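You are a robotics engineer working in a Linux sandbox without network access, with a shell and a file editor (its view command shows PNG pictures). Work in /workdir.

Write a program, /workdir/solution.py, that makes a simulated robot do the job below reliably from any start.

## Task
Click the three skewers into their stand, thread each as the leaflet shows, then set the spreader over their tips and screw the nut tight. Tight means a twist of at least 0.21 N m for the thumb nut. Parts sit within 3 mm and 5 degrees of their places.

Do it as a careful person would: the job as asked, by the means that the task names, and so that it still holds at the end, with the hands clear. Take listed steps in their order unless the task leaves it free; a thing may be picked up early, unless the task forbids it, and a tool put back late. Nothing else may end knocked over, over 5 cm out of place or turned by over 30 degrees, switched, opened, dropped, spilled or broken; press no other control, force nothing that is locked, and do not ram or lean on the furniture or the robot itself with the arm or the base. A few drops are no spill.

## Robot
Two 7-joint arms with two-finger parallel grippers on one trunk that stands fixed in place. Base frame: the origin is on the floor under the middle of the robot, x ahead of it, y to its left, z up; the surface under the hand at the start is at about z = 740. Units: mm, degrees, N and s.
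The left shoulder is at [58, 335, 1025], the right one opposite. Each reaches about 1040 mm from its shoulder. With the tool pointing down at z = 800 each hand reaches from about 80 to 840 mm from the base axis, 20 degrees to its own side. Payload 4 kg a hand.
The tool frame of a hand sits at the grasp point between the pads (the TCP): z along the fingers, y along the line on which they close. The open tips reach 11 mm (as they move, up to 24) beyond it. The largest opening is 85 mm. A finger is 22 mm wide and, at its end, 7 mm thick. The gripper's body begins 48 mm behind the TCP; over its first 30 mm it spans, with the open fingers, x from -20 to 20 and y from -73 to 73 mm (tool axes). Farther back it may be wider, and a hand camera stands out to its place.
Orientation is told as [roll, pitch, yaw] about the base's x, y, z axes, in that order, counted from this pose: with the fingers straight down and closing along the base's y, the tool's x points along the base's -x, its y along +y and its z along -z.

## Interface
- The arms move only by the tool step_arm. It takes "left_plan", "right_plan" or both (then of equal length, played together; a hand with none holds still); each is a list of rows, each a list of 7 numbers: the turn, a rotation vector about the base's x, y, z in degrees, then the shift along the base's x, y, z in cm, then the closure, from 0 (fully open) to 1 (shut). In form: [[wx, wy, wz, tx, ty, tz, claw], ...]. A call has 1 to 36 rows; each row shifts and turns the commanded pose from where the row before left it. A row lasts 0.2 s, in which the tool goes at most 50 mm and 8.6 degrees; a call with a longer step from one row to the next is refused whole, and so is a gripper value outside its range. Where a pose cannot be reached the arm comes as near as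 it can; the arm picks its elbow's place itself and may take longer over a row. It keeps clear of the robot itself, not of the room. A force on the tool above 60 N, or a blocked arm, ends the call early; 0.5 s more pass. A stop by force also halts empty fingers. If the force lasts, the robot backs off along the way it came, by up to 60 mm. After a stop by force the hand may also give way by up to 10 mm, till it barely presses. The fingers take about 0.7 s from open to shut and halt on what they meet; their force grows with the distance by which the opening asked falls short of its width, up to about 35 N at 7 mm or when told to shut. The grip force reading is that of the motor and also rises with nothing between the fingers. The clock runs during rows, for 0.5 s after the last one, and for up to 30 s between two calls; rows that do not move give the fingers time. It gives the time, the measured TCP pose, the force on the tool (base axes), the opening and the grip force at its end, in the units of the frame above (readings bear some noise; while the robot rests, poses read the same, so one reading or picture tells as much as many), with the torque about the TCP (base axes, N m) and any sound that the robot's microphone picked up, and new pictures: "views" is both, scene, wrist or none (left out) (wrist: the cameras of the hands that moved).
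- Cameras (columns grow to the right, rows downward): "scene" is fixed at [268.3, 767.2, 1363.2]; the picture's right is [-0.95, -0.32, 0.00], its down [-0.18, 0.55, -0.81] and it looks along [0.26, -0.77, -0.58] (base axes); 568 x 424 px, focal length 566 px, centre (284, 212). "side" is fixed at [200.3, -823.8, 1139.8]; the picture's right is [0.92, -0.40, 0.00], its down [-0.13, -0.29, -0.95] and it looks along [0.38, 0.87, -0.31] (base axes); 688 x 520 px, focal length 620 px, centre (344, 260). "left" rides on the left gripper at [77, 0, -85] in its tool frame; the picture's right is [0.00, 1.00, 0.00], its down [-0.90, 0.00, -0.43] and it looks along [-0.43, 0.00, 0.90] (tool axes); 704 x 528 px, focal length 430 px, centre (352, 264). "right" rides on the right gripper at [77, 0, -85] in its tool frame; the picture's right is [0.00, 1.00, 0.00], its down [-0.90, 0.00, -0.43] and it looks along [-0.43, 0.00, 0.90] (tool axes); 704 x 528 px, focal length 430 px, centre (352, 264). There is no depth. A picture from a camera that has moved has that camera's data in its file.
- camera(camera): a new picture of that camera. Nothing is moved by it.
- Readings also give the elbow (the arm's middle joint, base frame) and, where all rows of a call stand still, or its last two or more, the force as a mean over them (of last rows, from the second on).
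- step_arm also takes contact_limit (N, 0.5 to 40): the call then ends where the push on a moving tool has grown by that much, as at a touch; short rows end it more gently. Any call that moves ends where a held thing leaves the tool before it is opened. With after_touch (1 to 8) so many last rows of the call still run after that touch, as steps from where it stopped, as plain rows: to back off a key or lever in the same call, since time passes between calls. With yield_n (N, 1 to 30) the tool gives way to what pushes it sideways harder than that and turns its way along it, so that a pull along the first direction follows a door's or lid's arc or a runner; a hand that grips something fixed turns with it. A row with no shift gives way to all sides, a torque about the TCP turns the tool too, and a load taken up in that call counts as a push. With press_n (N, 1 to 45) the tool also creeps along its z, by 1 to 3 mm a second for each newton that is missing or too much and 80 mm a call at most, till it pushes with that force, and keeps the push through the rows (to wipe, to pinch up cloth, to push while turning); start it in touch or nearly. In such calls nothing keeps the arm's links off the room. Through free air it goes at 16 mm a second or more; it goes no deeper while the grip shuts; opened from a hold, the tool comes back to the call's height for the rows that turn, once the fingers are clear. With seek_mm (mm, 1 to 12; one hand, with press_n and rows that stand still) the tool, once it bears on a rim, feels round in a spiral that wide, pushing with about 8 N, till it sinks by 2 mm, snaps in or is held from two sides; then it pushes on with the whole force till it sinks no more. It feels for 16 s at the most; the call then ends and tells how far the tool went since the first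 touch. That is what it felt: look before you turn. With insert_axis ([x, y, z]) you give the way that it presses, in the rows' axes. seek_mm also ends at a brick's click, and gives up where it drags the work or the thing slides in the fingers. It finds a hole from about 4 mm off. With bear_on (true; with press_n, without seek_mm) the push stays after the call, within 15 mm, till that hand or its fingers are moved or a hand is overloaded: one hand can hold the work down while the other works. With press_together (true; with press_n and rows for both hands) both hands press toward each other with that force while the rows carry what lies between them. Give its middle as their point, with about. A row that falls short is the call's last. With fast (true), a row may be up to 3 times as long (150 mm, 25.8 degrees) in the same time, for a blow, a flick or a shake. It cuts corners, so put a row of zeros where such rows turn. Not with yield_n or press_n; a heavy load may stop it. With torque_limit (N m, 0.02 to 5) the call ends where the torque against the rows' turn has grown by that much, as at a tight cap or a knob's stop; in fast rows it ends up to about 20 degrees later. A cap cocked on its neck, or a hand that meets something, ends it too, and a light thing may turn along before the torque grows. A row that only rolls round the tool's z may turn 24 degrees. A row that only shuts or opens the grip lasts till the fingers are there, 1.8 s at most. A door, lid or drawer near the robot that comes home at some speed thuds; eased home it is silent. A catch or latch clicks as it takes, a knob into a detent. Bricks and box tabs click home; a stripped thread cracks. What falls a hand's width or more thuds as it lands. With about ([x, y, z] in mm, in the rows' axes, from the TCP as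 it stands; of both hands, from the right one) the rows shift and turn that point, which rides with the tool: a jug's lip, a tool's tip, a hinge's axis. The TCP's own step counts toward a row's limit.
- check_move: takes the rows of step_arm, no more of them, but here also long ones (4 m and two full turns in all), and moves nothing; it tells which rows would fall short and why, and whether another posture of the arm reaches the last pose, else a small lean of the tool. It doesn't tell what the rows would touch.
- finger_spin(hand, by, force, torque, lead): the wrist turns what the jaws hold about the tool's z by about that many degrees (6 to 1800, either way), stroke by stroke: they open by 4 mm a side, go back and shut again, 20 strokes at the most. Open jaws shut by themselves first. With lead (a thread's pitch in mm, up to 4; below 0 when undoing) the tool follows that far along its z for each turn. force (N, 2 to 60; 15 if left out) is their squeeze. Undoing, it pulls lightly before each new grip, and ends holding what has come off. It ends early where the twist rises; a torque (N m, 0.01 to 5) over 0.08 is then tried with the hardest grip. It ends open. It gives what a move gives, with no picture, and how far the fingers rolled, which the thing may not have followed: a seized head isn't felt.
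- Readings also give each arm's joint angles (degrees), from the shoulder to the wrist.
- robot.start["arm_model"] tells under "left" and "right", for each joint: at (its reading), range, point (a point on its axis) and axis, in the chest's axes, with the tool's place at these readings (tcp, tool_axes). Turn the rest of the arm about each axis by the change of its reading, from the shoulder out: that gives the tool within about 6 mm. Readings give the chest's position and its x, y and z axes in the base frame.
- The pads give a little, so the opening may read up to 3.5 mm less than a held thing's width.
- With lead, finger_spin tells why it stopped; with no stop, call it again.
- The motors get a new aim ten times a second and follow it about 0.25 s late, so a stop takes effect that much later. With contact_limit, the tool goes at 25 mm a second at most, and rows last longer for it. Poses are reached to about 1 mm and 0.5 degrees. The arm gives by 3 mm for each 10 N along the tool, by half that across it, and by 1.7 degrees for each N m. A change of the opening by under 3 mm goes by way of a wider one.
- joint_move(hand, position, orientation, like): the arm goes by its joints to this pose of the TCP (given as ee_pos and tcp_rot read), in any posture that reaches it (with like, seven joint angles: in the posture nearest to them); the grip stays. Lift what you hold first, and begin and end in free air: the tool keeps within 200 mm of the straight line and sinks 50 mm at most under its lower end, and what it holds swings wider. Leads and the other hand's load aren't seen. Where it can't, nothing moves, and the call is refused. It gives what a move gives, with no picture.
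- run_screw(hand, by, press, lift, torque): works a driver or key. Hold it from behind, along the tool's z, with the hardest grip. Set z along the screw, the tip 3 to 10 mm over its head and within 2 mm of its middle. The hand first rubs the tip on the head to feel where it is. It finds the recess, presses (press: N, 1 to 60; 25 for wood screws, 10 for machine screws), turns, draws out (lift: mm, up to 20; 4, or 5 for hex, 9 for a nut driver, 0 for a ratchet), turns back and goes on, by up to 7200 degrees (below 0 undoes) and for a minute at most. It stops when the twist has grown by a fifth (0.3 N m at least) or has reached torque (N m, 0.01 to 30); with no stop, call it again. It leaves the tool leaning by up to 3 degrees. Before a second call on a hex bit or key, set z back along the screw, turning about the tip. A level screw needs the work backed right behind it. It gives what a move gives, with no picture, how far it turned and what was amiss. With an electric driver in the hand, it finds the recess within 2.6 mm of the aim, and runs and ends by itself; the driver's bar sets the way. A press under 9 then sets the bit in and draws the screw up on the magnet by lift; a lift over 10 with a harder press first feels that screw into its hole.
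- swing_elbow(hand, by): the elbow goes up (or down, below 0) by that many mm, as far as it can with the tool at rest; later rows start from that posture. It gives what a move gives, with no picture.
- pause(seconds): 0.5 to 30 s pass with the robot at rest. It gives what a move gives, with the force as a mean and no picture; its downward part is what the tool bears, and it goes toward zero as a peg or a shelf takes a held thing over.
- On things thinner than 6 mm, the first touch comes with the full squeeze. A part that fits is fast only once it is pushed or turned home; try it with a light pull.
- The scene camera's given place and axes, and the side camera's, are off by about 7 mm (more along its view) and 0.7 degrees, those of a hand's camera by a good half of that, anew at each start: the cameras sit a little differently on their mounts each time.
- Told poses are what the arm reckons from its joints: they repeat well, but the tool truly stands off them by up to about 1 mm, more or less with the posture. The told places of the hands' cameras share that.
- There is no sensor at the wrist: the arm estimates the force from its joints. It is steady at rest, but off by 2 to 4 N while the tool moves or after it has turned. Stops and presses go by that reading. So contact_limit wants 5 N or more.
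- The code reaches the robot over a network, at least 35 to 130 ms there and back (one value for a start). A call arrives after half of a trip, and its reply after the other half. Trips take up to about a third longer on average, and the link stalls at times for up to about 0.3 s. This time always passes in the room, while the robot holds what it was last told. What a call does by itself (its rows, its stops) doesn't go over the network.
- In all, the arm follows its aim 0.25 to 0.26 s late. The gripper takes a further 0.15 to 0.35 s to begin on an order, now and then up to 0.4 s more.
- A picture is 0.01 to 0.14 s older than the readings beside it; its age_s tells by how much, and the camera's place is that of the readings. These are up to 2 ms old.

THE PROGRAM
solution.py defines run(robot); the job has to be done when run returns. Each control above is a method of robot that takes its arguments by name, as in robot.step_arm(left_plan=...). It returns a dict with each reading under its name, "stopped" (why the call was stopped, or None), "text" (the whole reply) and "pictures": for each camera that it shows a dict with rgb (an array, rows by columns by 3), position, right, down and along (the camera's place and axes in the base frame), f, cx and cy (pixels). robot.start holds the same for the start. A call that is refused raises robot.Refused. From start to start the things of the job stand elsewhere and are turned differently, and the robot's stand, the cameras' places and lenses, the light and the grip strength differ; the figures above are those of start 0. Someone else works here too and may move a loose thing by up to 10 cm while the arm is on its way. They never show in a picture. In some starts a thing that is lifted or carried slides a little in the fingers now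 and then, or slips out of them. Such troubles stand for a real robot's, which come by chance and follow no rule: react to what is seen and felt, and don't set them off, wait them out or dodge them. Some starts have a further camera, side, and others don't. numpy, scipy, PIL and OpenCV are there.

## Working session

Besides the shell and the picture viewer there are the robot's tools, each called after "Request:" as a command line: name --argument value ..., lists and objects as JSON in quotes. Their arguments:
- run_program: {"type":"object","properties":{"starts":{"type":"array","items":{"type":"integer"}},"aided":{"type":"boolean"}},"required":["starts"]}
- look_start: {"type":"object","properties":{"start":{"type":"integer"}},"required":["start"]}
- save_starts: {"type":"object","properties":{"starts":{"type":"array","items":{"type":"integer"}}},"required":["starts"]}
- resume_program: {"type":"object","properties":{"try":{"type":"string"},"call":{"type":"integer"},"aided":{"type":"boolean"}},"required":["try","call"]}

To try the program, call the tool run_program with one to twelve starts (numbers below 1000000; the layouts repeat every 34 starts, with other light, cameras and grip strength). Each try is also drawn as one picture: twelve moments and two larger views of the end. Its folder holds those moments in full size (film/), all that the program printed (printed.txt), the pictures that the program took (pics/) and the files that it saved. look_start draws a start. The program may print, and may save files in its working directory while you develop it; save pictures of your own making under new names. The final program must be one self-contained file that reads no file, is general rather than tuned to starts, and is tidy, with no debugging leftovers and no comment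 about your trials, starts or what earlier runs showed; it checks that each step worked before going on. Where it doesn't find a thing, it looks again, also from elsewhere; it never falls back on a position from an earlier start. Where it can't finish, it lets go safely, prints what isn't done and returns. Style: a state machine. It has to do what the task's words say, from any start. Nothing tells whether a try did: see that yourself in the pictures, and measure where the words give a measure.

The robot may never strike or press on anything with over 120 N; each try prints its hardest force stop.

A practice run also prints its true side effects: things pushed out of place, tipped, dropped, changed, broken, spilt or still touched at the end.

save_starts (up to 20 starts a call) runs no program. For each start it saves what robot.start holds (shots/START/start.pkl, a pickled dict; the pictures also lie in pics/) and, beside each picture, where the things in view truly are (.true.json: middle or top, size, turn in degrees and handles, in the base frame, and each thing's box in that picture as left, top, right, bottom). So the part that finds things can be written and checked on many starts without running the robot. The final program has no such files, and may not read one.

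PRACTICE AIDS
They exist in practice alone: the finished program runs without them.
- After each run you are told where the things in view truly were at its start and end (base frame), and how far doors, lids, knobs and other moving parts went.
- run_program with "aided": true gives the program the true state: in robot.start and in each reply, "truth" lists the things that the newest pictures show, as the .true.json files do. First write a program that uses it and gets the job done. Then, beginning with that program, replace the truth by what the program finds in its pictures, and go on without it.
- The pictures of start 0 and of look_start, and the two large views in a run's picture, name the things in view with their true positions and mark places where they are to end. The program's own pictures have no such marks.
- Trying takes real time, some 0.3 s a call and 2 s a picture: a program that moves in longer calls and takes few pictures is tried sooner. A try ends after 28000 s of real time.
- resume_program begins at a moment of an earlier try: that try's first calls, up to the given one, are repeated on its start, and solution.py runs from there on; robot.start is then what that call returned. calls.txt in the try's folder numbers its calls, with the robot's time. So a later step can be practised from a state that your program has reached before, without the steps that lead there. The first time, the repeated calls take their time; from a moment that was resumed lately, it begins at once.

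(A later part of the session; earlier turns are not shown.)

```bash
cd /workdir; cat src/p4.py src/p5.py
```

```text
# ---------------------------------------------------------------- planning

UPPER_ARM, FOREARM, HAND, REACH = 421.0, 315.0, 309.0, 728.0
ALOFT = TABLE + STUD_TOP + 15    # hands and their loads travel above this
CAMERA = np.array([77.0, 0.0, -85.0])    # in the tool frame
OPEN = 85.0
RELEASE = 10.0    # how much wider than a part the fingers go to let go of it


def wrist_offset(side, tool):
    """From the shoulder to the wrist."""
    return tool.p - HAND * tool.axis - [58, 335 * SIDES[side], 1025]


def strain(side, tool):
    """How hard a pose is on an arm: 0 is easy, and 1 the most that is asked of it."""
    offset = wrist_offset(side, tool)
    span, hinge = np.linalg.norm(offset), unit(np.cross(UP, offset))
    dip = np.arccos(np.clip((span ** 2 + FOREARM ** 2 - UPPER_ARM ** 2) / (2 * span * FOREARM), -1, 1))
    forearm = turn(hinge * np.degrees(dip)) @ unit(offset)
    bend = angle_between(forearm, tool.axis)
    droop = 90 - angle_between(np.cross(hinge, forearm), tool.axis)
    twist = angle_between(swing(forearm, tool.axis) @ hinge, -tool.R[:, 1])
    roll = angle_between(np.cross(forearm, tool.axis), -tool.R[:, 1]) * min(bend / 30, 1)
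    return max(0, (span - 640) / (REACH - 640), (330 - span) / 80, (bend - 85) / 25, (30 - droop) / 50,
               (twist - 40) / 115, (roll - 90) / 70)


def effort(side, *tools):
    """The cost of these poses: their strain, and how far the wrist crosses over to the other arm's side."""
    worst = max(strain(side, tool) for tool in tools)
    crossing = max(0, -SIDES[side] * tools[0]([0, 0, -HAND])[1])
    return 2.5 * worst ** 2 + crossing / 150 if worst <= 1 else np.inf


def within_reach(side, tool):
    """The pose, drawn level toward the shoulder as far as the arm's length demands."""
    offset = wrist_offset(side, tool)
    room = np.sqrt(REACH ** 2 - offset[2] ** 2) / np.hypot(*offset[:2])
    return tool + at_height(offset, 0) * min(room - 1, 0)


@functools.cache
def hand_points(opening):
    """Points all over the hand, in the tool frame: fingers, palm, knuckles, body, camera and wrist."""
    boxes = finger_boxes(opening) + [
        ((-20, 20), (-37, 37), (-78, -48)), ((-14, 14), (-69, 69), (-95, -56)),
        ((-45, 45), (-28, 28), (-150, -78)), ((-28, 28), (-45, 45), (-150, -78)),
        ((-58, -45), (-30, 30), (-112, -78)), ((45, 100), (-45, 45), (-112, -80)), ((-48, 48), (-40, 40), (-300, -295))]
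    points = []
    for box in boxes:
        ticks = [np.linspace(a, b, int(abs(b - a) / 8) + 2) for a, b in box]
        lattice = np.array(list(itertools.product(*ticks)))
        points.append(lattice[(lattice[..., None] == box).any((1, 2))])
    return np.vstack(points)


class Relief:
    """Heights of all that a hand has to keep off, with a tight margin and with a roomy one."""

    def __init__(self, scene, but=None):
        heights = scene.terrain.heights
        for vertices in scene.solids(but):
            hull = cv2.convexHull(np.int32(np.column_stack(cells(vertices)[::-1])))
            top = float(vertices[:, 2].max() - TABLE)
            heights = np.maximum(heights, cv2.fillConvexPoly(np.zeros_like(heights), hull, top))
        self.tight = np.maximum(cv2.dilate(heights, disc(1.6)), cv2.dilate((heights + 4) * (heights > 112), disc(4.6)))
        self.roomy = cv2.dilate(self.tight, disc(4.6))

    def lift(self, points, roomy=False):
        """How far the points have to rise to be clear."""
        return float((TABLE + (self.roomy if roomy else self.tight)[cells(points)] - points[:, 2]).max())


def hold_at(kind, heading, tilt, bite, depth=None):
    """The tool's pose in a part's frame. The part's axis runs through the pads, or so deep under their ends."""
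    tip, R = fingertip(kind.width), attitude(heading, tilt)
    ahead, down = toward(heading) @ R * np.copysign(1, tilt), -UP @ R
    foremost, lowest = (7 * abs(way[0]) + (tip - 4) * way[2] + 4 for way in (ahead, down))
    place = foremost - depth if depth else ahead @ [np.clip(10 * down[0], -5, 5), 0, tip - 6]
    return Frame(R, -R @ (place * ahead + (lowest - bite) * down))


def skewer_holds():
    """A skewer that lies down may only be reached near an end, and by the very edge of the pads."""
    for heading, tilt, bite in itertools.product(range(0, 360, 15), range(-150, 151, 10), range(-40, 71, 10)):
        risks = {None: 0} if abs(tilt) < 45 else {11: 0, 6: 1, 3.2: 2, 1.8: 5}
        for depth, risk in risks.items():
            yield risk + abs(bite) ** 0.5 / 3 + min(((tilt - 15) / 30) ** 2, 2), hold_at(SKEWER, heading, tilt, bite, depth)


def piece_holds(kind):
    headings = range(0, 360, 90 if kind.period == 90 else 15)
    for heading, tilt, (rank, bite) in itertools.product(headings, range(-60, 61, 10), enumerate(kind.bites)):
        askew = abs(wrap(heading - 90, 180)) ** 0.5 / 2.5 if kind is SHRIMP else 0
        yield askew + rank + ((tilt - 15) / 30) ** 2, hold_at(kind, heading, tilt, bite)


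@functools.cache
def holds(kind):
    """Ways to take a part, cheapest first, as (cost, the tool's pose in the part's frame)."""
    return sorted(skewer_holds() if kind is SKEWER else piece_holds(kind), key=lambda way: way[0])


def stances(thing):
    """The poses that describe a part equally well and whose z could end upward."""
    pose, flip = thing.pose, Frame(turn([0, 180, 0]), np.zeros(3))
    if not thing.kind.period:
        pose = Frame(swing(UP, pose.axis) @ turn(UP * azimuth(pose.axis) * (pose.lean > 5)), pose.p)
    if thing.kind not in LAYERS:
        return [pose]
    return [stance for stance in (pose, pose @ flip) if stance.axis[2] > -0.3]


@dataclass
class Plan:
    cost: float = np.inf
    tool: Frame = None
    side: str = None
    opening: float = None
    thing: Thing = None
    hold: Frame = None


def best_opening(kind, tool, relief):
    """The cost and the opening with which the fingers come down best on both sides of a part."""
    if tool.axis[2] > -0.4 or relief.lift(tool(hand_points(kind.width))) > 1:
        return np.inf, None
    options = [(np.inf, None)]
    for cost, play in ((0, 26), (0.2, 18), (0.7, 12), (1.6, 7)):
        points = tool(hand_points(kind.width + play))
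        if relief.lift(points) <= 1:
            options.append((cost + np.clip(relief.lift(points, roomy=True) - 1, 0, 3) / 3, kind.width + play))
    return min(options)


def plan_grasp(thing, relief, way_there, way_on):
    """The best grasp of a part, given the costs way_there(side, tool) and way_on(side, hold)."""
    best = Plan()
    for (base, hold), stance in itertools.product(holds(thing.kind), stances(thing)):
        if base > best.cost:
            break
        tool = stance @ hold
        squeeze, opening = best_opening(thing.kind, tool, relief)
        for side in SIDES if opening else ():
            cost = base + squeeze + way_there(side, tool)
            if cost < best.cost:
                cost += effort(side, tool, tool + UP * 40)
            if cost < best.cost:
                cost += way_on(side, hold)
            if cost < best.cost:
                best = Plan(cost, tool, side, opening, thing, hold)
    return best


def plan_placing(side, kind, hold, seat, leeway, relief, like=None, inertia=0.0):
    """The best pose in which to let go of a held part: on its seat, or up to leeway above it.

    inertia is the cost of a quarter turn away from the pose like.
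    """
    best = Plan()
    for yaw in range(0, 360, 120 if kind is SPREADER else 15):
        tool = seat @ upright(np.zeros(3), yaw) @ hold
        askew = abs(wrap(yaw, kind.period)) if kind.period else 0
        cost = (askew > 0) + askew / 180 + (inertia * turn_between(tool, like) / 90 if like else 0)
        if cost > best.cost:
            continue
        drop = max(0, *(relief.lift(tool(hand_points(kind.width + play))) - 1 for play in (0, RELEASE)))
        if drop <= leeway:
            tool += UP * drop
            cost += drop / 80 + effort(side, tool, tool + UP * (leeway - drop + 30))
            best = Plan(cost, tool) if cost < best.cost else best
    return best


def free_spots(scene, relief, kind):
    """A few poses on level ground with room round them, in which a part can be set down."""
    uneven = cv2.morphologyEx(relief.tight, cv2.MORPH_GRADIENT, disc(3)) > 0
    taken = uneven | scene.terrain.foreign | (relief.tight > BOARD) | within(scene.stand.p, 130) | (GRID[..., 0] < 320)
    room, spots = np.float32(ndimage.distance_transform_edt(~taken) * CELL), []
    if kind is SKEWER:
        rooms = [(swing(UP, -toward(a)), cv2.erode(room, bar(a, SKEWER_LENGTH / 2))) for a in range(-90, 91, 45)]
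    else:
        rooms = [(np.eye(3), room - abs(kind.shape[:, :2]).max())]
    for R, play in rooms:
        score = np.where(play > 14, np.minimum(play, 70) - np.linalg.norm(GRID - [560, 0, TABLE], axis=2) / 12, -np.inf)
        for _ in range(5):
            cell = np.unravel_index(score.argmax(), score.shape)
            if score[cell] > -np.inf:
                spots.append(Frame(R, GRID[cell] + UP * (scene.terrain.ground[cell] - (kind.shape @ R[2]).min())))
            score[within(GRID[cell], 130)] = -np.inf
    return spots


def overhead(point):
    """The pose in which a hand's camera is at a point and looks straight down."""
    return Frame(attitude(0, 25), point - attitude(0, 25) @ CAMERA)


def plan_vantage(side, point, bearing, rods):
    """A pose from which a hand's camera sees a point from the side, about along a bearing and past these rods."""
    best = Plan()
    for heading in np.arange(0, -121, -5) * SIDES[side]:
        R = attitude(heading + 180, -15)
        tool = Frame(R, point - 320 * attitude(heading, 50)[:, 2] - R @ CAMERA)
        in_line = sum(max(0, 1 - abs(np.cross(toward(heading), rod - point)[2]) / 20) for rod in rods)
        cost = effort(side, tool) / 2 + (wrap(heading - bearing, 180) / 25) ** 2 + 3 * in_line
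        best = Plan(cost, tool) if cost < best.cost else best
    return best


# ---------------------------------------------------------------- the arms

HOME = np.array([480.0, 430.0, 1010.0])    # of the left hand; the right one's lies opposite
EASY_POSTURE = [-13, 19, 0, 90, 0, 71, 13]    # joint angles at home, with the elbow straight up


class Setback(Exception):
    """A step did not work."""


class Arm:
    """One arm with its gripper and its camera."""

    def __init__(self, robot, side):
        self.robot, self.side = robot, side
        self.note(robot.start)
        self.aim = self.tool
        self.asked_opening = min(self.opening, OPEN)
        self.load, self.hold = None, None    # the kind of part held, and the tool's pose in its frame
        picture = robot.start["pictures"][side]
        axes = Rotation.from_matrix(np.column_stack([picture[key] for key in ("right", "down", "along")]))
        self.camera = Camera(self.tool.inverse() @ Frame(axes.as_matrix(), picture["position"]))

    def note(self, reply):
        self.reply = reply
        turned = Rotation.from_euler("xyz", reply[self.side + "_tcp_rot"], degrees=True).as_matrix()
        self.tool = Frame(turned @ np.diag([-1.0, 1.0, -1.0]), reply[self.side + "_ee_pos"])
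        self.opening, self.joints = reply[self.side + "_opening"], reply[self.side + "_joint angles"]

    @property
    def held(self):
        return Thing(self.load, self.tool @ self.hold.inverse())

    def grips(self, kind):
        return 0.7 * kind.width < self.opening < kind.width + 5

    def heard(self, sound):
        return sound in str(self.reply.get("heard"))

    def play(self, steps, **options):
        """Runs rows of turns and shifts. Tells whether the call was stopped."""
        rows = [[*map(float, step), float(1 - self.asked_opening / OPEN)] for step in steps]
        self.note(self.robot.step_arm(**{self.side + "_plan": rows}, **options))
        if self.reply["stopped"] or "press_n" in options:
            self.aim = self.tool
        if self.load and self.opening < 2.5:
            name, self.load = self.load.name, None
            raise Setback(f"the {name} left the fingers")
        return bool(self.reply["stopped"])

    def rest(self, rows=3, **options):
        self.play(np.zeros((rows, 6)), **options)

    def set_opening(self, opening):
        self.asked_opening = opening
        self.rest(1)

    def let_go(self):
        width, self.load = self.load.width, None
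        self.set_opening(max(width, self.opening) + RELEASE)

    def look(self):
        self.rest(views="wrist")
        self.aim = self.tool
        return View(self.reply["pictures"][self.side], self.camera, self.tool, self.opening)

    def coordinates(self, tool, twist=0.0):
        """Place, tilt and heading of a pose, the heading wound to about this twist of the wrist."""
        tilt = swing(-UP, tool.axis)
        expected = azimuth(wrist_offset(self.side, tool)) + twist
        return np.r_[tool.p, rotvec_of(tilt), expected + wrap(azimuth(tilt.T @ tool.R[:, 0]) - expected)]

    def steps_to(self, goals, stride):
        roll, bend, spin = self.joints[4:]
        twist = -SIDES[self.side] * (spin + roll * np.cos(np.radians(bend)))
        stations = [self.coordinates(self.aim, twist)] + [self.coordinates(goal) for goal in goals]
        poses = [self.aim]
        for a, b in zip(stations, stations[1:]):
            turning = np.linalg.norm((b - a)[3:6]) + abs(b[6] - a[6])
            count = int(max(np.linalg.norm((b - a)[:3]) / stride, turning / 8) + 0.999)
            poses += [within_reach(self.side, Frame(turn(c[3:6]) @ attitude(c[6], 0), c[:3]))
                      for c in np.linspace(a, b, count + 1)[1:]]
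        self.aim = poses[-1]
        return [np.r_[rotvec_of(b.R @ a.R.T), (b.p - a.p) / 10] for a, b in zip(poses, poses[1:])]

    def move(self, *goals, stride=38):
        """Goes through free air by way of these poses."""
        steps = self.steps_to(goals, stride)
        for first in range(0, len(steps), 36):
            if self.play(steps[first:first + 36]):
                raise Setback(f"the {self.side} arm was stopped: {self.reply['stopped']}")
        if np.linalg.norm(self.aim.p - self.tool.p) > 8 or turn_between(self.aim, self.tool) > 4:
            self.aim = self.tool
            raise Setback(f"the {self.side} arm fell short")

    def lower(self, goal):
        """Goes slowly to a pose and stops at a touch. Gives the distance that was left."""
        self.play(self.steps_to([goal], 5)[:36], contact_limit=8)
        return self.tool.p[2] - goal.p[2]

    def feel_in(self):
        """Presses down lightly and feels round for a hole."""
        self.rest(5, press_n=10, seek_mm=4, insert_axis=[0, 0, -1])

    def aloft(self, tool):
        """The pose at the height at which hand and load just pass over everything."""
        lowest = tool(hand_points(0))[:, 2].min()
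        if self.load:
            slip = 30 if self.load is SKEWER else 0
            lowest = min(lowest, (tool @ self.hold.inverse())(self.load.shape)[:, 2].min() - slip)
        return tool + UP * (ALOFT - lowest)

    def raised(self, tool):
        return max(tool, self.aloft(tool), key=lambda pose: pose.p[2])

    def travel(self, goal):
        self.move(self.raised(self.aim), self.raised(goal), goal)

    def park(self):
        """Goes home, and there unwinds the elbow if it has wandered."""
        home = Frame(attitude(0, 0), HOME * [1, SIDES[self.side], 1])
        if apart(home.p, self.aim.p) < 10 and turn_between(home, self.aim) < 5:
            return
        try:
            self.travel(home)
        finally:
            if not self.load and self.tool.p[2] > ALOFT + 80 and abs(self.joints[2]) > 20:
                self.unwind(home)

    def unwind(self, home):
        with contextlib.suppress(self.robot.Refused):
            self.note(self.robot.joint_move(hand=self.side, position=home.p.tolist(), orientation=[0, 0, 180], like=EASY_POSTURE))
            self.aim = self.tool
```

```bash
cd /workdir; cat src/p6.py
```

```text
# ---------------------------------------------------------------- the job

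# Rounds of looking over the table: the cameras' places ahead, and to each hand's own side.
ROUNDS = (((340, 510, 680), 210), ((380, 560, 720), 50), ((330, 520, 710), 430))
MOST_SETBACKS = 30
STEEPEST_LOOK = 45    # a hand that leans more than this does not see the stand beneath it
TWIST = 0.3    # N m, asked of the nut
PITCH = 1.25


class Job:
    """The state machine. Each state is a method that returns the next one."""

    def __init__(self, robot):
        self.robot = robot
        self.arms = {side: Arm(robot, side) for side in SIDES}
        self.arm = self.arms["left"]
        self.scene = self.grasp = self.placing = self.overview = None
        self.rounds = self.setbacks = 0
        self.visits = collections.Counter()    # how often each state was entered for the present step
        self.tried = []    # the grasps made for the present step
        self.leads = []    # where a fallen skewer may lie
        self.fastened = False    # whether its skewer has clicked, or its nut has stood the twist

    def run(self):
        state = self.survey
        while state:
            self.visits[state] += 1
            try:
                state = state() if self.visits[state] <= 25 and self.setbacks <= MOST_SETBACKS else self.give_up()
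            except (Setback, self.robot.Refused) as trouble:
                print(f"Setback: {trouble}.")
                self.setbacks += 1
                for arm in self.arms.values():
                    arm.aim = arm.tool
                state = self.recover

    # ---- helpers

    @property
    def step(self):
        return STEPS[len(self.scene.done)]

    @property
    def seat(self):
        return self.scene.stand @ self.step.seat

    @property
    def other_arm(self):
        return next(arm for arm in self.arms.values() if arm is not self.arm)

    def use(self, side):
        """Makes one arm the working one and gets the other out of its way."""
        self.arm = self.arms[side]
        self.other_arm.park()
        if abs(self.arm.joints[2]) > 70:
            self.arm.park()
        return self.arm

    def park(self):
        self.other_arm.park()
        self.arm.park()

    def look_round(self):
        """Each free hand's views of the table, from other places each time."""
        ahead, aside = ROUNDS[self.rounds % len(ROUNDS)]
        self.rounds += 1
        self.park()
        views = collections.defaultdict(list)
        for arm in (arm for arm in self.arms.values() if not arm.load):
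            arm.asked_opening = OPEN
            for x in ahead:
                arm.travel(overhead([x, aside * SIDES[arm.side] - 20, 1180]))
                views[arm.side].append(arm.look())
            arm.park()
        return views

    def look_from_side(self, point, bearing):
        """The other hand's view of a point over the stand."""
        rods = [*self.scene.stand([[0, 0, 0], *SOCKETS]), *(t.pose.p for t in self.scene.things() if t.kind is SKEWER)]
        vantage = plan_vantage(self.other_arm.side, point, bearing, [rod for rod in rods if apart(rod, point) > 20])
        if not vantage.tool:
            raise Setback("there is no side view of the stand")
        self.other_arm.asked_opening = OPEN
        self.other_arm.travel(vantage.tool)
        return self.other_arm.look()

    def plan_fitting(self, side, hold, relief, like=None, inertia=0.0):
        """Where the tool puts a part so held on the stand."""
        kind, seat = self.step.kind, self.seat
        if kind is NUT and (hold.lean > 2.5 or apart(hold.p, (0, 0)) > 2):
            return Plan()
        leeway = TABLE + SKEWER_TIP - 20 - seat.p[2] if kind in LAYERS else 4
        return plan_placing(side, kind, hold, seat, leeway, relief, like, inertia)

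    def plan_setting_down(self, side, hold, relief, spots):
        kind = self.step.kind
        plans = (plan_placing(side, kind, hold, spot, 12 if kind is SKEWER else 2, relief) for spot in spots)
        return min(plans, key=lambda plan: plan.cost, default=Plan())

    def plan_taking(self, things, inertia):
        """The best grasp of any of these parts, with an eye to fitting it afterwards."""
        scene, kind, known = self.scene, self.step.kind, {}
        relief = Relief(scene)
        spots = free_spots(scene, relief, kind)

        def way_there(side, tool):
            repeats = sum((apart(tool.p, old.p) < 25) * (1 + 2 * (abs(wrap(tool.yaw - old.yaw, 180)) < 20))
                          for old in self.tried)
            change = turn_between(tool, self.arm.tool) / 90 if side == self.arm.side else 1
            return repeats + inertia * change

        def way_on(side, hold):
            key = side, round(hold.p[2], 1), round(hold.R[2, 0], 2), round(hold.yaw) % (kind.period or 1)
            if key not in known:
                known[key] = self.plan_fitting(side, hold, relief).cost
                if known[key] == np.inf:
                    known[key] = 6 + (0 if kind is SKEWER else self.plan_setting_down(side, hold, relief, spots).cost)
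            return known[key]

        plans = (plan_grasp(thing, Relief(scene, but=thing), way_there, way_on) for thing in things)
        return min(plans, key=lambda plan: plan.cost, default=Plan())

    def wanted(self, near=None):
        """The loose parts that would do for the present step."""
        return [thing for thing in self.scene.things()
                if thing.kind is self.step.kind and (near is None or apart(thing.pose.p, near.pose.p) < 12)]

    def step_done(self, pose):
        self.scene.done.append(Step(self.step.kind, upright(self.step.seat.p, pose.yaw), self.step.socket))
        self.visits.clear()
        self.tried, self.leads, self.rounds, self.placing, self.fastened = [], [], 0, None, False
        return self.choose if len(self.scene.done) < len(STEPS) else self.finish

    # ---- states

    def survey(self):
        """Calibrates the hand cameras and finds the stand and all loose parts."""
        if self.rounds > len(ROUNDS):
            return self.give_up
        by_side = self.look_round()
        if not all([calibrate(self.arms[side].camera, views) for side, views in by_side.items()]):
            return self.survey
        views = sum(by_side.values(), [])
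        stand = find_stand(views, [])
        if not stand:
            return self.survey
        self.scene = Scene(Terrain(views, stand.p), upright(at_height(stand.p, TABLE), stand.yaw))
        self.scene.review(views, within(stand.p, np.inf))
        return self.choose

    def search(self):
        """Looks over the whole table again."""
        if self.rounds >= 4 * len(ROUNDS):
            return self.give_up
        scene, views = self.scene, sum(self.look_round().values(), [])
        if not any(scene.track_stand(view) for view in sorted(views, key=lambda view: apart(view.eye, scene.stand.p))):
            return self.search
        scene.terrain.foreign &= Terrain(views, scene.stand.p).foreign
        scene.review(views, within(scene.stand.p, np.inf))
        if self.arm.load:
            return self.carry if self.visits[self.search] % 2 else self.set_down
        if self.step.kind is SKEWER:
            self.leads = scene.stray_skewers(views)
        return self.choose

    def study(self):
        """Measures a fallen skewer from straight above and from both sides."""
        lead, relief = self.leads.pop(0), Relief(self.scene)
        tools = [overhead(lead.p + way * toward(azimuth(lead.axis) + 90) - [30, 0, 0]) for way in (-55, 0, 55)]
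        lift = max(relief.lift(tool(hand_points(OPEN)), roomy=True) for tool in tools) + 60
        arm, views = self.use(min(SIDES, key=lambda side: apart(lead.p, HOME * [1, SIDES[side], 1]))), []
        arm.asked_opening = OPEN
        for tool in tools:
            arm.travel(tool + UP * lift)
            views.append(arm.look())
        for view, part in itertools.product(views, self.scene.assembly()):
            view.hide(part)
        pose = measure_fallen(views, lead, self.scene.terrain)
        self.grasp = self.plan_taking([Thing(SKEWER, pose)] if pose else [], 0.2)
        if not self.grasp.tool:
            return self.choose
        self.grasp.tool += UP * -2
        return self.take

    def choose(self):
        if self.leads:
            return self.study
        self.grasp = self.plan_taking(self.wanted(), 0.2)
        return self.approach if self.grasp.tool else self.search

    def approach(self):
        """Looks at the chosen part from above and aside; it may have been moved meanwhile."""
        arm, grasp = self.use(self.grasp.side), self.grasp
        asides = [arm.aloft(grasp.tool + way * grasp.tool.R[:, 1]) for way in (-60, 60)]
        arm.asked_opening = OPEN
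        arm.travel(min(asides, key=lambda tool: strain(arm.side, tool)))
        self.overview = arm.look()
        self.scene.review([self.overview], within(grasp.thing.pose.p, 150))
        return self.close_in if self.wanted(near=grasp.thing) else self.choose

    def close_in(self):
        """Measures the part from just above it and settles the grasp."""
        arm, planned = self.arm, self.grasp
        thing = self.wanted(near=planned.thing)[0]
        arm.asked_opening = max(planned.opening, 60)
        arm.travel(planned.tool + UP * (thing.rise + 40))
        subject = thing if thing in self.scene.loose else self.scene.block
        pose = measure([self.overview, arm.look()], subject, self.scene.terrain)
        if not pose:
            self.tried.append(planned.tool)
            raise Setback(f"the {subject.kind.name} is not where it was seen")
        subject.pose = pose
        self.grasp = self.plan_taking(self.wanted(near=thing), 1.5)
        if not self.grasp.tool:
            return self.choose
        as_planned = self.grasp.side == arm.side and turn_between(self.grasp.tool, planned.tool) < 35
        return self.take if as_planned or self.visits[self.close_in] > 3 else self.approach

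    def take(self):
        arm, grasp, thing = self.use(self.grasp.side), self.grasp, self.grasp.thing
        self.tried.append(grasp.tool)
        above = grasp.tool + UP * (thing.rise + 22)
        arm.asked_opening = grasp.opening
        (arm.move if apart(above.p, arm.aim.p) < 30 and turn_between(above, arm.aim) < 35 else arm.travel)(above)
        if arm.lower(grasp.tool) > 4:
            raise Setback(f"the fingers met something above the {thing.kind.name}")
        arm.set_opening(0)
        self.scene.remove(thing)
        if not arm.grips(thing.kind):
            arm.set_opening(grasp.opening)
            raise Setback(f"the fingers missed the {thing.kind.name}")
        arm.load, arm.hold = thing.kind, grasp.hold
        arm.move(arm.aim + UP * 36, stride=12)
        return self.carry

    def carry(self):
        """Brings the held part high over its place, with the hand's camera facing the stand."""
        arm = self.arm
        easy = Frame(attitude(-25 * SIDES[arm.side], 25), self.seat.p)
        like, inertia = (easy, 2) if arm.load is SKEWER else (arm.tool, 0.1)
        self.placing = self.plan_fitting(arm.side, arm.hold, Relief(self.scene), like, inertia)
        if not self.placing.tool:
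            return self.set_down
        arm.travel(arm.aloft(self.placing.tool if self.placing.tool.lean < STEEPEST_LOOK else easy))
        return self.align

    def align(self):
        """Measures the held part and the stand in one picture, and brings the one over the other."""
        arm, kind, view = self.arm, self.step.kind, self.arm.look()
        if kind is not SKEWER:
            pose = measure_held(view, arm.held)
            if not pose:
                return self.set_down
            arm.hold = pose.inverse() @ arm.tool
        view.hide(arm.held.vertices)
        if not self.scene.track_stand(view):
            raise Setback("the stand is not in sight")
        before = self.placing.tool
        self.placing = self.plan_fitting(arm.side, arm.hold, Relief(self.scene), before, 5)
        if not self.placing.tool:
            return self.set_down
        arm.travel(arm.aloft(self.placing.tool))
        if apart(self.placing.tool.p, before.p) > 8 and self.placing.tool.lean < STEEPEST_LOOK:
            return self.align
        return {SKEWER: self.click_in, SPREADER: self.set_spreader, NUT: self.start_nut}.get(kind, self.thread)

    def click_in(self):
        """Sets the skewer plumb over its socket, as the other hand sees it, and pushes it home."""
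        arm = self.arm
        if arm.lower(self.placing.tool + UP * 90) > 5:
            raise Setback("the skewer met something above its socket")
        view = self.look_from_side(at_height(self.seat.p, TABLE + 110), azimuth(arm.tool.R[:, 1]))
        pose = measure_skewer(view, self.scene, arm.held.pose, arm.tool)
        if pose:
            arm.hold = pose.inverse() @ arm.tool
        home = upright(self.seat.p, arm.held.pose.yaw) @ arm.hold
        arm.move(home + UP * 70)
        arm.lower(home + UP * -12)
        if not arm.heard("snap"):
            arm.feel_in()
        if not arm.heard("snap"):
            raise Setback("the skewer did not click in")
        self.fastened = True
        arm.let_go()
        return self.check

    def thread(self):
        arm = self.arm
        arm.lower(self.placing.tool)
        if arm.held.pose.p[2] > TABLE + SKEWER_TIP - 14:
            raise Setback(f"the {arm.load.name} did not go onto its skewer")
        arm.let_go()
        return self.check

    def set_spreader(self):
        arm = self.arm
        if arm.lower(self.placing.tool + UP * -4) > 6.5:
            arm.feel_in()
        if arm.held.pose.p[2] > self.seat.p[2] + 3:
            raise Setback("the spreader did not go over the tips")
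        arm.let_go()
        return self.check

    def start_nut(self):
        arm = self.arm
        arm.travel(arm.aloft(self.placing.tool))
        arm.lower(self.placing.tool + UP * 4)
        if arm.load and abs(arm.held.pose.p[2] - NUT.height / 2 - TABLE - STUD_TOP) > 6:
            raise Setback("the nut did not come to rest on the stud")
        arm.load = None
        return self.tighten

    def tighten(self):
        """Screws the nut on until it stands the asked twist without turning."""
        arm = self.arm
        arm.note(self.robot.finger_spin(hand=arm.side, by=1080, lead=PITCH, torque=TWIST))
        arm.aim, arm.asked_opening = arm.tool, arm.opening
        self.fastened = "torque" in str(arm.reply["stopped"]) and abs(float(arm.reply["fingers rolled"])) < 15
        if not self.fastened and self.visits[self.tighten] % 8 == 0:
            raise Setback("the nut does not get tight")
        return self.check if self.fastened else self.tighten

    def check(self):
        """Draws the hand off and looks whether the part sits in its place."""
        arm, kind = self.arm, self.step.kind
        arm.move(arm.raised(arm.aim + UP * 30))
        arm.asked_opening = OPEN
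        if kind in (SPREADER, NUT):
            return self.inspect
        pose = find_seated((self.other_arm if kind is SKEWER else arm).look(), self.scene, self.step)
        return self.step_done(pose) if pose else self.inspect

    def inspect(self):
        """Looks at the part's place from the side. A part that slipped may have landed there, too."""
        kind = self.step.kind
        self.arm.park()
        sightings = (find_seated(self.look_from_side(self.seat.p, bearing), self.scene, self.step) for bearing in (60, 120))
        pose = next(filter(None, sightings), None)
        if not pose:
            self.placing, self.fastened = None, False
            return self.search
        if self.fastened or kind not in (SKEWER, NUT):
            return self.step_done(pose)
        self.other_arm.park()
        if kind is NUT:
            self.arm.asked_opening = NUT.width + 20
            return self.start_nut
        self.grasp = self.plan_taking([Thing(SKEWER, self.scene.stand @ pose)], 0)
        return self.take if self.grasp.tool else self.give_up

    def set_down(self):
        """Puts the held part on a free spot, or else back where it was, to take it afresh."""
        arm, scene = self.use(self.arm.side), self.scene
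        relief = Relief(scene)
        tool = self.plan_setting_down(arm.side, arm.hold, relief, free_spots(scene, relief, arm.load)).tool or self.grasp.tool
        arm.travel(tool + UP * 60)
        arm.lower(tool)
        thing, self.placing = arm.held, None
        arm.let_go()
        arm.move(arm.raised(arm.aim))
        if thing.kind is SKEWER:
            self.leads = [thing.pose]
        else:
            scene.loose.append(thing)
        return self.choose

    def recover(self):
        """Backs off upward after a setback and looks afresh."""
        arm = self.arm
        if not arm.load and arm.opening > arm.asked_opening + 2:
            arm.set_opening(min(arm.opening + RELEASE, OPEN))
        arm.move(arm.raised(arm.aim), stride=20)
        if not self.scene:
            return self.survey
        return self.inspect if self.placing and self.placing.tool and not arm.load else self.search

    def give_up(self):
        """Puts down what is held, clears the hands away and tells what is left to do."""
        for action in (self.set_down, self.park) if self.arm.load else (self.park,):
            with contextlib.suppress(Setback, self.robot.Refused):
                action()
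        left = collections.Counter(step.kind.name for step in STEPS[len(self.scene.done) if self.scene else 0:])
        print("Not done:", ", ".join(f"{name} ({count})" for name, count in left.items()))

    def finish(self):
        with contextlib.suppress(Setback, self.robot.Refused):
            self.park()
        print("The skewers are threaded, the spreader is on and the nut is tight.")


def run(robot):
    Job(robot).run()
```

```bash
cd /workdir; cat dev/t39.py; cat dev/devtail.py; cat dev/rr.py; cat dev/lg.sh; cat dev/ed.py
```

```text
from dset import *
D=pickle.load(open('cache/rods2.pkl','rb'))
def A(views,pose,sat=.8,d=.7):
    "best match of the skewer's end outlines"
    s=np.r_[np.linspace(-64.5,-52,10),np.linspace(53,65.5,10)];r=np.interp(s,[52,66],[2.5,.5])
    shifts=np.arange(-7,7.1,.5);lat=np.arange(-1,1.01,.25);tot=0
    for v in views:
        side=unit(np.cross(pose.axis,pose.p-v.eye))
        def edge(s,t,ds,dt):
            P=pose.p+(shifts[:,None,None]+s)[...,None]*pose.axis+(lat[:,None]+t)[...,None]*side;P=P.reshape(-1,len(s),3);o=ds*pose.axis+dt*side
            g=np.linalg.norm(tones(v,P+o)-tones(v,P-o),axis=2);return np.where(v.shows(P),g/(g+sat),.25).reshape(len(shifts),len(lat),-1)
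        e=np.sqrt(edge(s,r,0,d)*edge(s,-r,0,d));cap=edge(np.full(3,-65.7),np.array([-1.2,0,1.2]),d,0)
        tot+=(e[...,:10].sum(2)+cap.sum(2)).max(1)+e[...,10:].sum(2).max(1)
    return tot.max()/len(views)
def B(views,pose):
    def outline(eye):
        side=unit(np.cross(UP,eye));c=[-65.5*UP-2.5*side,-65.5*UP+2.5*side]
        return [join(flanks(np.zeros(3),2.5,-65,-52,eye,10)+[line(52*UP+2.5*side,66*UP+.5*side,10),line(66*UP-.5*side,52*UP-2.5*side,10),line(-65.7*UP-1.5*side,-65.7*UP+1.5*side,6)],'any')]
    return best_fit(views,outline,[pose+s*pose.axis for s in(-4,0,4)],[.7,.7,2,.5,.5,.01],1.5,pose.R).support
def C(views,pose):
    "sharpness of the end: biggest step along the axis relative to the shaft's own contrast"
    out=[]
    for end in(-1,1):
        num=den=0
        for v in views:
            side=unit(np.cross(pose.axis,pose.p-v.eye));s=np.arange(40,80,.5)
            P=pose.p+end*s[:,None,None]*pose.axis+np.linspace(-2,2,9)[:,None]*side
            t=tones(v,P);bg=(tones(v,P[:,4:5]+4.5*side)+tones(v,P[:,4:5]-4.5*side))/2
            step=np.linalg.norm(t[5:]-t[:-5],axis=2).mean(1)-np.linalg.norm(bg[5:]-bg[:-5],axis=2)[:,0]
            num+=step[30:65];den+=np.linalg.norm(t-bg,axis=2)[15:30].mean()
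        out.append(num.max()/den)
    return out[0]
for name,f in [('A',A),('A.3',lambda v,p:A(v,p,.3)),('A2',lambda v,p:A(v,p,2)),('Ad1',lambda v,p:A(v,p,.8,1.)),('B',lambda v,p:10*B(v,p)),('C',lambda v,p:3*C(v,p))]:
    m=np.array([f(V,p)-f(V,rod_between(*p(-SKEWER_ENDS))) for _,V,p in D]);print(name,(m[:34]<0).sum(),(m[34:]<0).sum(),np.round(m,1),[D[i][0] for i in np.flatnonzero(m<0)])


# ======== development logging
import pickle, time, traceback
np.set_printoptions(precision=1, suppress=True, linewidth=200)
def _dev():
    global run, fit, best_fit
    LOG = open('log.txt', 'w'); REC = []; SNAP = {}
    def log(*a): print(*a, file=LOG, flush=True)
    def fr(f): return f'{f.p} yaw {f.yaw:.1f} lean {f.lean:.1f}' + f' to {azimuth(f.axis):.0f}' * int(f.lean > 5) if f else None
    class Proxy:
        def __init__(s, r): s.r = r; s.start = r.start; s.Refused = r.Refused; s.keep('start', {}, r.start)
        def keep(s, name, k, rep):
            c = dict(rep); c['pictures'] = {n: {a: b for a, b in p.items() if a != 'rgb'} for n, p in (rep.get('pictures') or {}).items()}
            REC.append((name, k, c))
        def __getattr__(s, name):
            def call(**k):
                try: rep = getattr(s.r, name)(**k)
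                except s.r.Refused as e: log('   REFUSED', e); raise
                s.keep(name, k, rep)
                h = k.get('hand') or ('left' if 'left_plan' in k else 'right'); rows = k.get(h + '_plan', [])
                ex = {a: str(b)[:60] for a, b in rep.items() if b and not a.startswith(('left_', 'right_', 'chest', 'stopped in')) and 'joints allow' not in a and a not in ('time', 'text', 'pictures', 'truth')}
                if h + '_ee_pos' in rep:
                    log(f'   #{len(REC)-1} {rep["time"]} {h[0]} n{len(rows)}', *[f'{a}={b}' for a, b in k.items() if 'plan' not in a and a != 'hand'], rep[h + '_ee_pos'], 'F', rep[h + '_contact_force'], 'op', rep[h + '_opening'], 'j', np.int32(rep[h + '_joint angles']), ex or '')
                return rep
            return call
    depth = [0]; last = []
    def spy(f):
        def g(*a, **k):
            depth[0] += 1
            try: r = f(*a, **k)
            finally: depth[0] -= 1
            if not depth[0]: last.append(r); del last[:-6]
            return r
        return g
    fit, best_fit = spy(fit), spy(best_fit)
    def tell(owner, name, before):
        f = owner[name] if isinstance(owner, dict) else getattr(owner, name)
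        def g(*a, **k):
            last.clear(); b = before(*a); r = f(*a, **k)
            log(f'  {name}: from {b} ->', fr(r) if isinstance(r, Frame) else r, '| fits', *[f'({fr(x.pose)} s{x.support:.2f})' for x in last]); return r
        owner.__setitem__(name, g) if isinstance(owner, dict) else setattr(owner, name, g)
    G = globals()
    def truth(p):
        T = next((r['truth'] for _, _, r in REC[::-1] if r.get('truth')), [])
        return ' TRUE ' + ' '.join(f"{t['name'][:14]}{t['centre']}y{t.get('yaw')}t{t.get('tilt')}" for t in T if np.linalg.norm(np.array(t['centre']) - p) < 22) if T else ''
    tell(G, 'measure', lambda v, t, ter: f'{t.kind.name} {fr(t.pose)} s{t.support:.2f}' + truth(t.pose.p))
    tell(G, 'measure_held', lambda v, t: f'{t.kind.name} {fr(t.pose)}' + truth(t.pose.p))
    tell(G, 'measure_skewer', lambda v, s, p, *a: fr(p) + truth(p.p))
    tell(G, 'measure_fallen', lambda v, t, ter: f'{fr(t)}')
    tell(G, 'end_width', lambda v, p, e: p(e * 64.5 * UP))
    tell(G, 'find_seated', lambda v, s, st: fr(s.stand @ st.seat) + truth(s.stand(st.seat.p)))
    tell(Scene, 'track_stand', lambda s, v: fr(s.stand) + truth(s.stand.p + UP * 77))
    def state(name):
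        f = getattr(Job, name)
        def g(self):
            sc = self.scene; n = len(sc.done) if sc else 0
            log(f'== {name} [{n} {STEPS[n].kind.name if n < 20 else ""}] cpu {time.process_time():.0f}')
            if name in ('approach', 'take'):
                p = self.grasp; log(f'  grasp {p.side} cost {p.cost:.2f} {fr(p.tool)} open {p.opening} thing {fr(p.thing.pose)} hold z {p.hold.p[2]:.1f}')
            if name in ('align', 'thread', 'click_in', 'set_spreader', 'start_nut'): log(f'  placing cost {self.placing.cost:.2f} {fr(self.placing.tool)}')
            if sc:
                T = lambda x: x and (x.R, x.p)
                SNAP[len(REC) - 1, name] = dict(n=n, stand=T(sc.stand), side=self.arm.side, load=self.arm.load and self.arm.load.name, hold=T(self.arm.hold),
                    loose=[(t.kind.name, T(t.pose), t.support) for t in sc.loose], block=sc.block and T(sc.block.pose), holes=list(sc.full_holes),
                    cams={s: (T(a.camera.mount), a.camera.gain) for s, a in self.arms.items()})
            try: r = f(self)
            except Setback as e: log('!! SETBACK', e); raise
            if name in ('survey', 'search') and self.scene:
                log('  stand', fr(self.scene.stand), *[f'{t.kind.name}{np.int32(t.pose.p)}{t.support:.2f}' for t in self.scene.things()], 'LEADS', *map(fr, self.leads))
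            return r
        g.__name__ = name; setattr(Job, name, g)
    carry0, done0 = Job.carry, Job.step_done
    def carry(self):
        arm = self.arm; rng = np.random.default_rng(int(1000 * abs(arm.camera.mount.p.sum())) + len(REC)); name = arm.load.name
        name = len(self.scene.done); left = DROP.get(name, 0)
        if left > 0:
            DROP[name] = left - 1
            if rng.random() < left:
                goal = arm.aloft(Frame(arm.aim.R, self.seat.p))
                steps = arm.steps_to([arm.raised(arm.aim), goal], 38)[:29] + [np.zeros(6)] * 7; k = rng.integers(0, len(steps) - 7); log('  INJECTED DROP', k, len(steps) - 7)
                rows = [[*map(float, s), .3 if k <= i < k + 3 else 1.] for i, s in enumerate(steps)]
                arm.note(self.robot.step_arm(**{arm.side + '_plan': rows})); arm.aim = arm.tool; arm.rest(5)
        return carry0(self)
    def step_done(self, pose):
        r = done0(self, pose)
        return self.finish if len(self.scene.done) >= STOP else r
    Job.carry, Job.step_done = carry, step_done
    names = list(vars(Job)); [state(n) for n in names[names.index('survey'):] if not n.startswith('_')]
    inner = run
    def run(robot):
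        try: inner(Proxy(robot))
        except Exception: log(traceback.format_exc()); print(traceback.format_exc()[-600:])
        finally: pickle.dump((REC, SNAP), open('rec.pkl', 'wb'))
_dev()
from tv import *
import glob,os,collections,sys
K={k.name:k for k in LAYERS+(NUT,SPREADER,BLOCK,SKEWER)}
class Run:
    def __init__(s,name):
        s.dir=glob.glob(f'/workdir/runs/*_start{name}')[-1] if isinstance(name,int) else name
        s.name=s.dir.split('start')[-1];s.REC,s.SNAP=pickle.load(open(s.dir+'/rec.pkl','rb'))
        s.files=dict(zip(s.looks(),sorted([f for f in glob.glob(s.dir+'/pics/*.png') if '/000_' not in f],key=lambda f:int(f.split('/')[-1].split('_')[0]))))
        s.cams={h:Camera(Frame(*m),g) for h,(m,g) in next(iter(s.SNAP.values()))['cams'].items()} if s.SNAP else None
    def hand(s,i): k=s.REC[i][1];return k.get('hand') or ('left' if 'left_plan' in k else 'right')
    def view(s,i):
        r=s.REC[i][2];h=s.hand(i);p=dict(r['pictures'][h]);p['rgb']=cv2.imread(s.files[i])[:,:,::-1].copy()
        v=View(p,s.cams[h],toolof(r,h),r[h+'_opening']);v.i=i;v.truth=r.get('truth');v.tag=f'{s.name}#{i}';return v
    def looks(s,i=0,j=None): return [k for k in range(i+1,j or len(s.REC)) if s.REC[k][2]['pictures']]
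    def at(s,state,kind=None):
        return [(i,sn) for (i,n),sn in s.SNAP.items() if n==state and (kind is None or sn['n']<20 and STEPS[sn['n']].kind is kind)]
    def snap(s,i): return [sn for (k,n),sn in s.SNAP.items() if k<i][-1]
    def terrain(s):
        return Terrain([s.view(i) for i in s.looks()[:6]],Frame(*next(iter(s.SNAP.values()))['stand']).p)
    def scene(s,sn,terrain=None):
        sc=Scene(terrain,Frame(*sn['stand']));sc.done=STEPS[:sn['n']];sc.loose=[Thing(K[k],Frame(*p),u) for k,p,u in sn['loose']]
        sc.block=sn['block'] and Thing(BLOCK,Frame(*sn['block']));sc.full_holes={h if np.ndim(h)==0 else int(h[0]/42+1) for h in sn['holes']};return sc
def runs(pat='0*'):
    for d in sorted(glob.glob(f'/workdir/runs/{pat}_start*/rec.pkl')): yield Run(d[:-8])
def label(im,t): cv2.putText(im,t,(3,13),0,.45,(0,0,0),3);cv2.putText(im,t,(3,13),0,.45,(255,255,0),1);return im
# brief log
grep -v '^   #' $1/log.txt | grep -v -E '^== (choose|approach|close_in|recover|align|carry|check|take|search)|track_stand|measure: from block' | sed -E 's/ \| fits.*//; s/^  stand .*LEADS/  LEADS/; s/ cpu [0-9]+//; s/ +/ /g; s/(\.[0-9][0-9])[0-9]+/\1/' | cut -c1-170
def sub(f,*pairs):
    f='/workdir/'+f;p=open(f).read()
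    for a,b in pairs:
        assert p.count(a)==1,(f,a,p.count(a));p=p.replace(a,b)
    open(f,'w').write(p)
def between(f,a,b,new):
    f='/workdir/'+f;p=open(f).read();i=p.index(a);j=p.index(b,i+1) if b else len(p)
    open(f,'w').write(p[:i]+new+p[j:])
```

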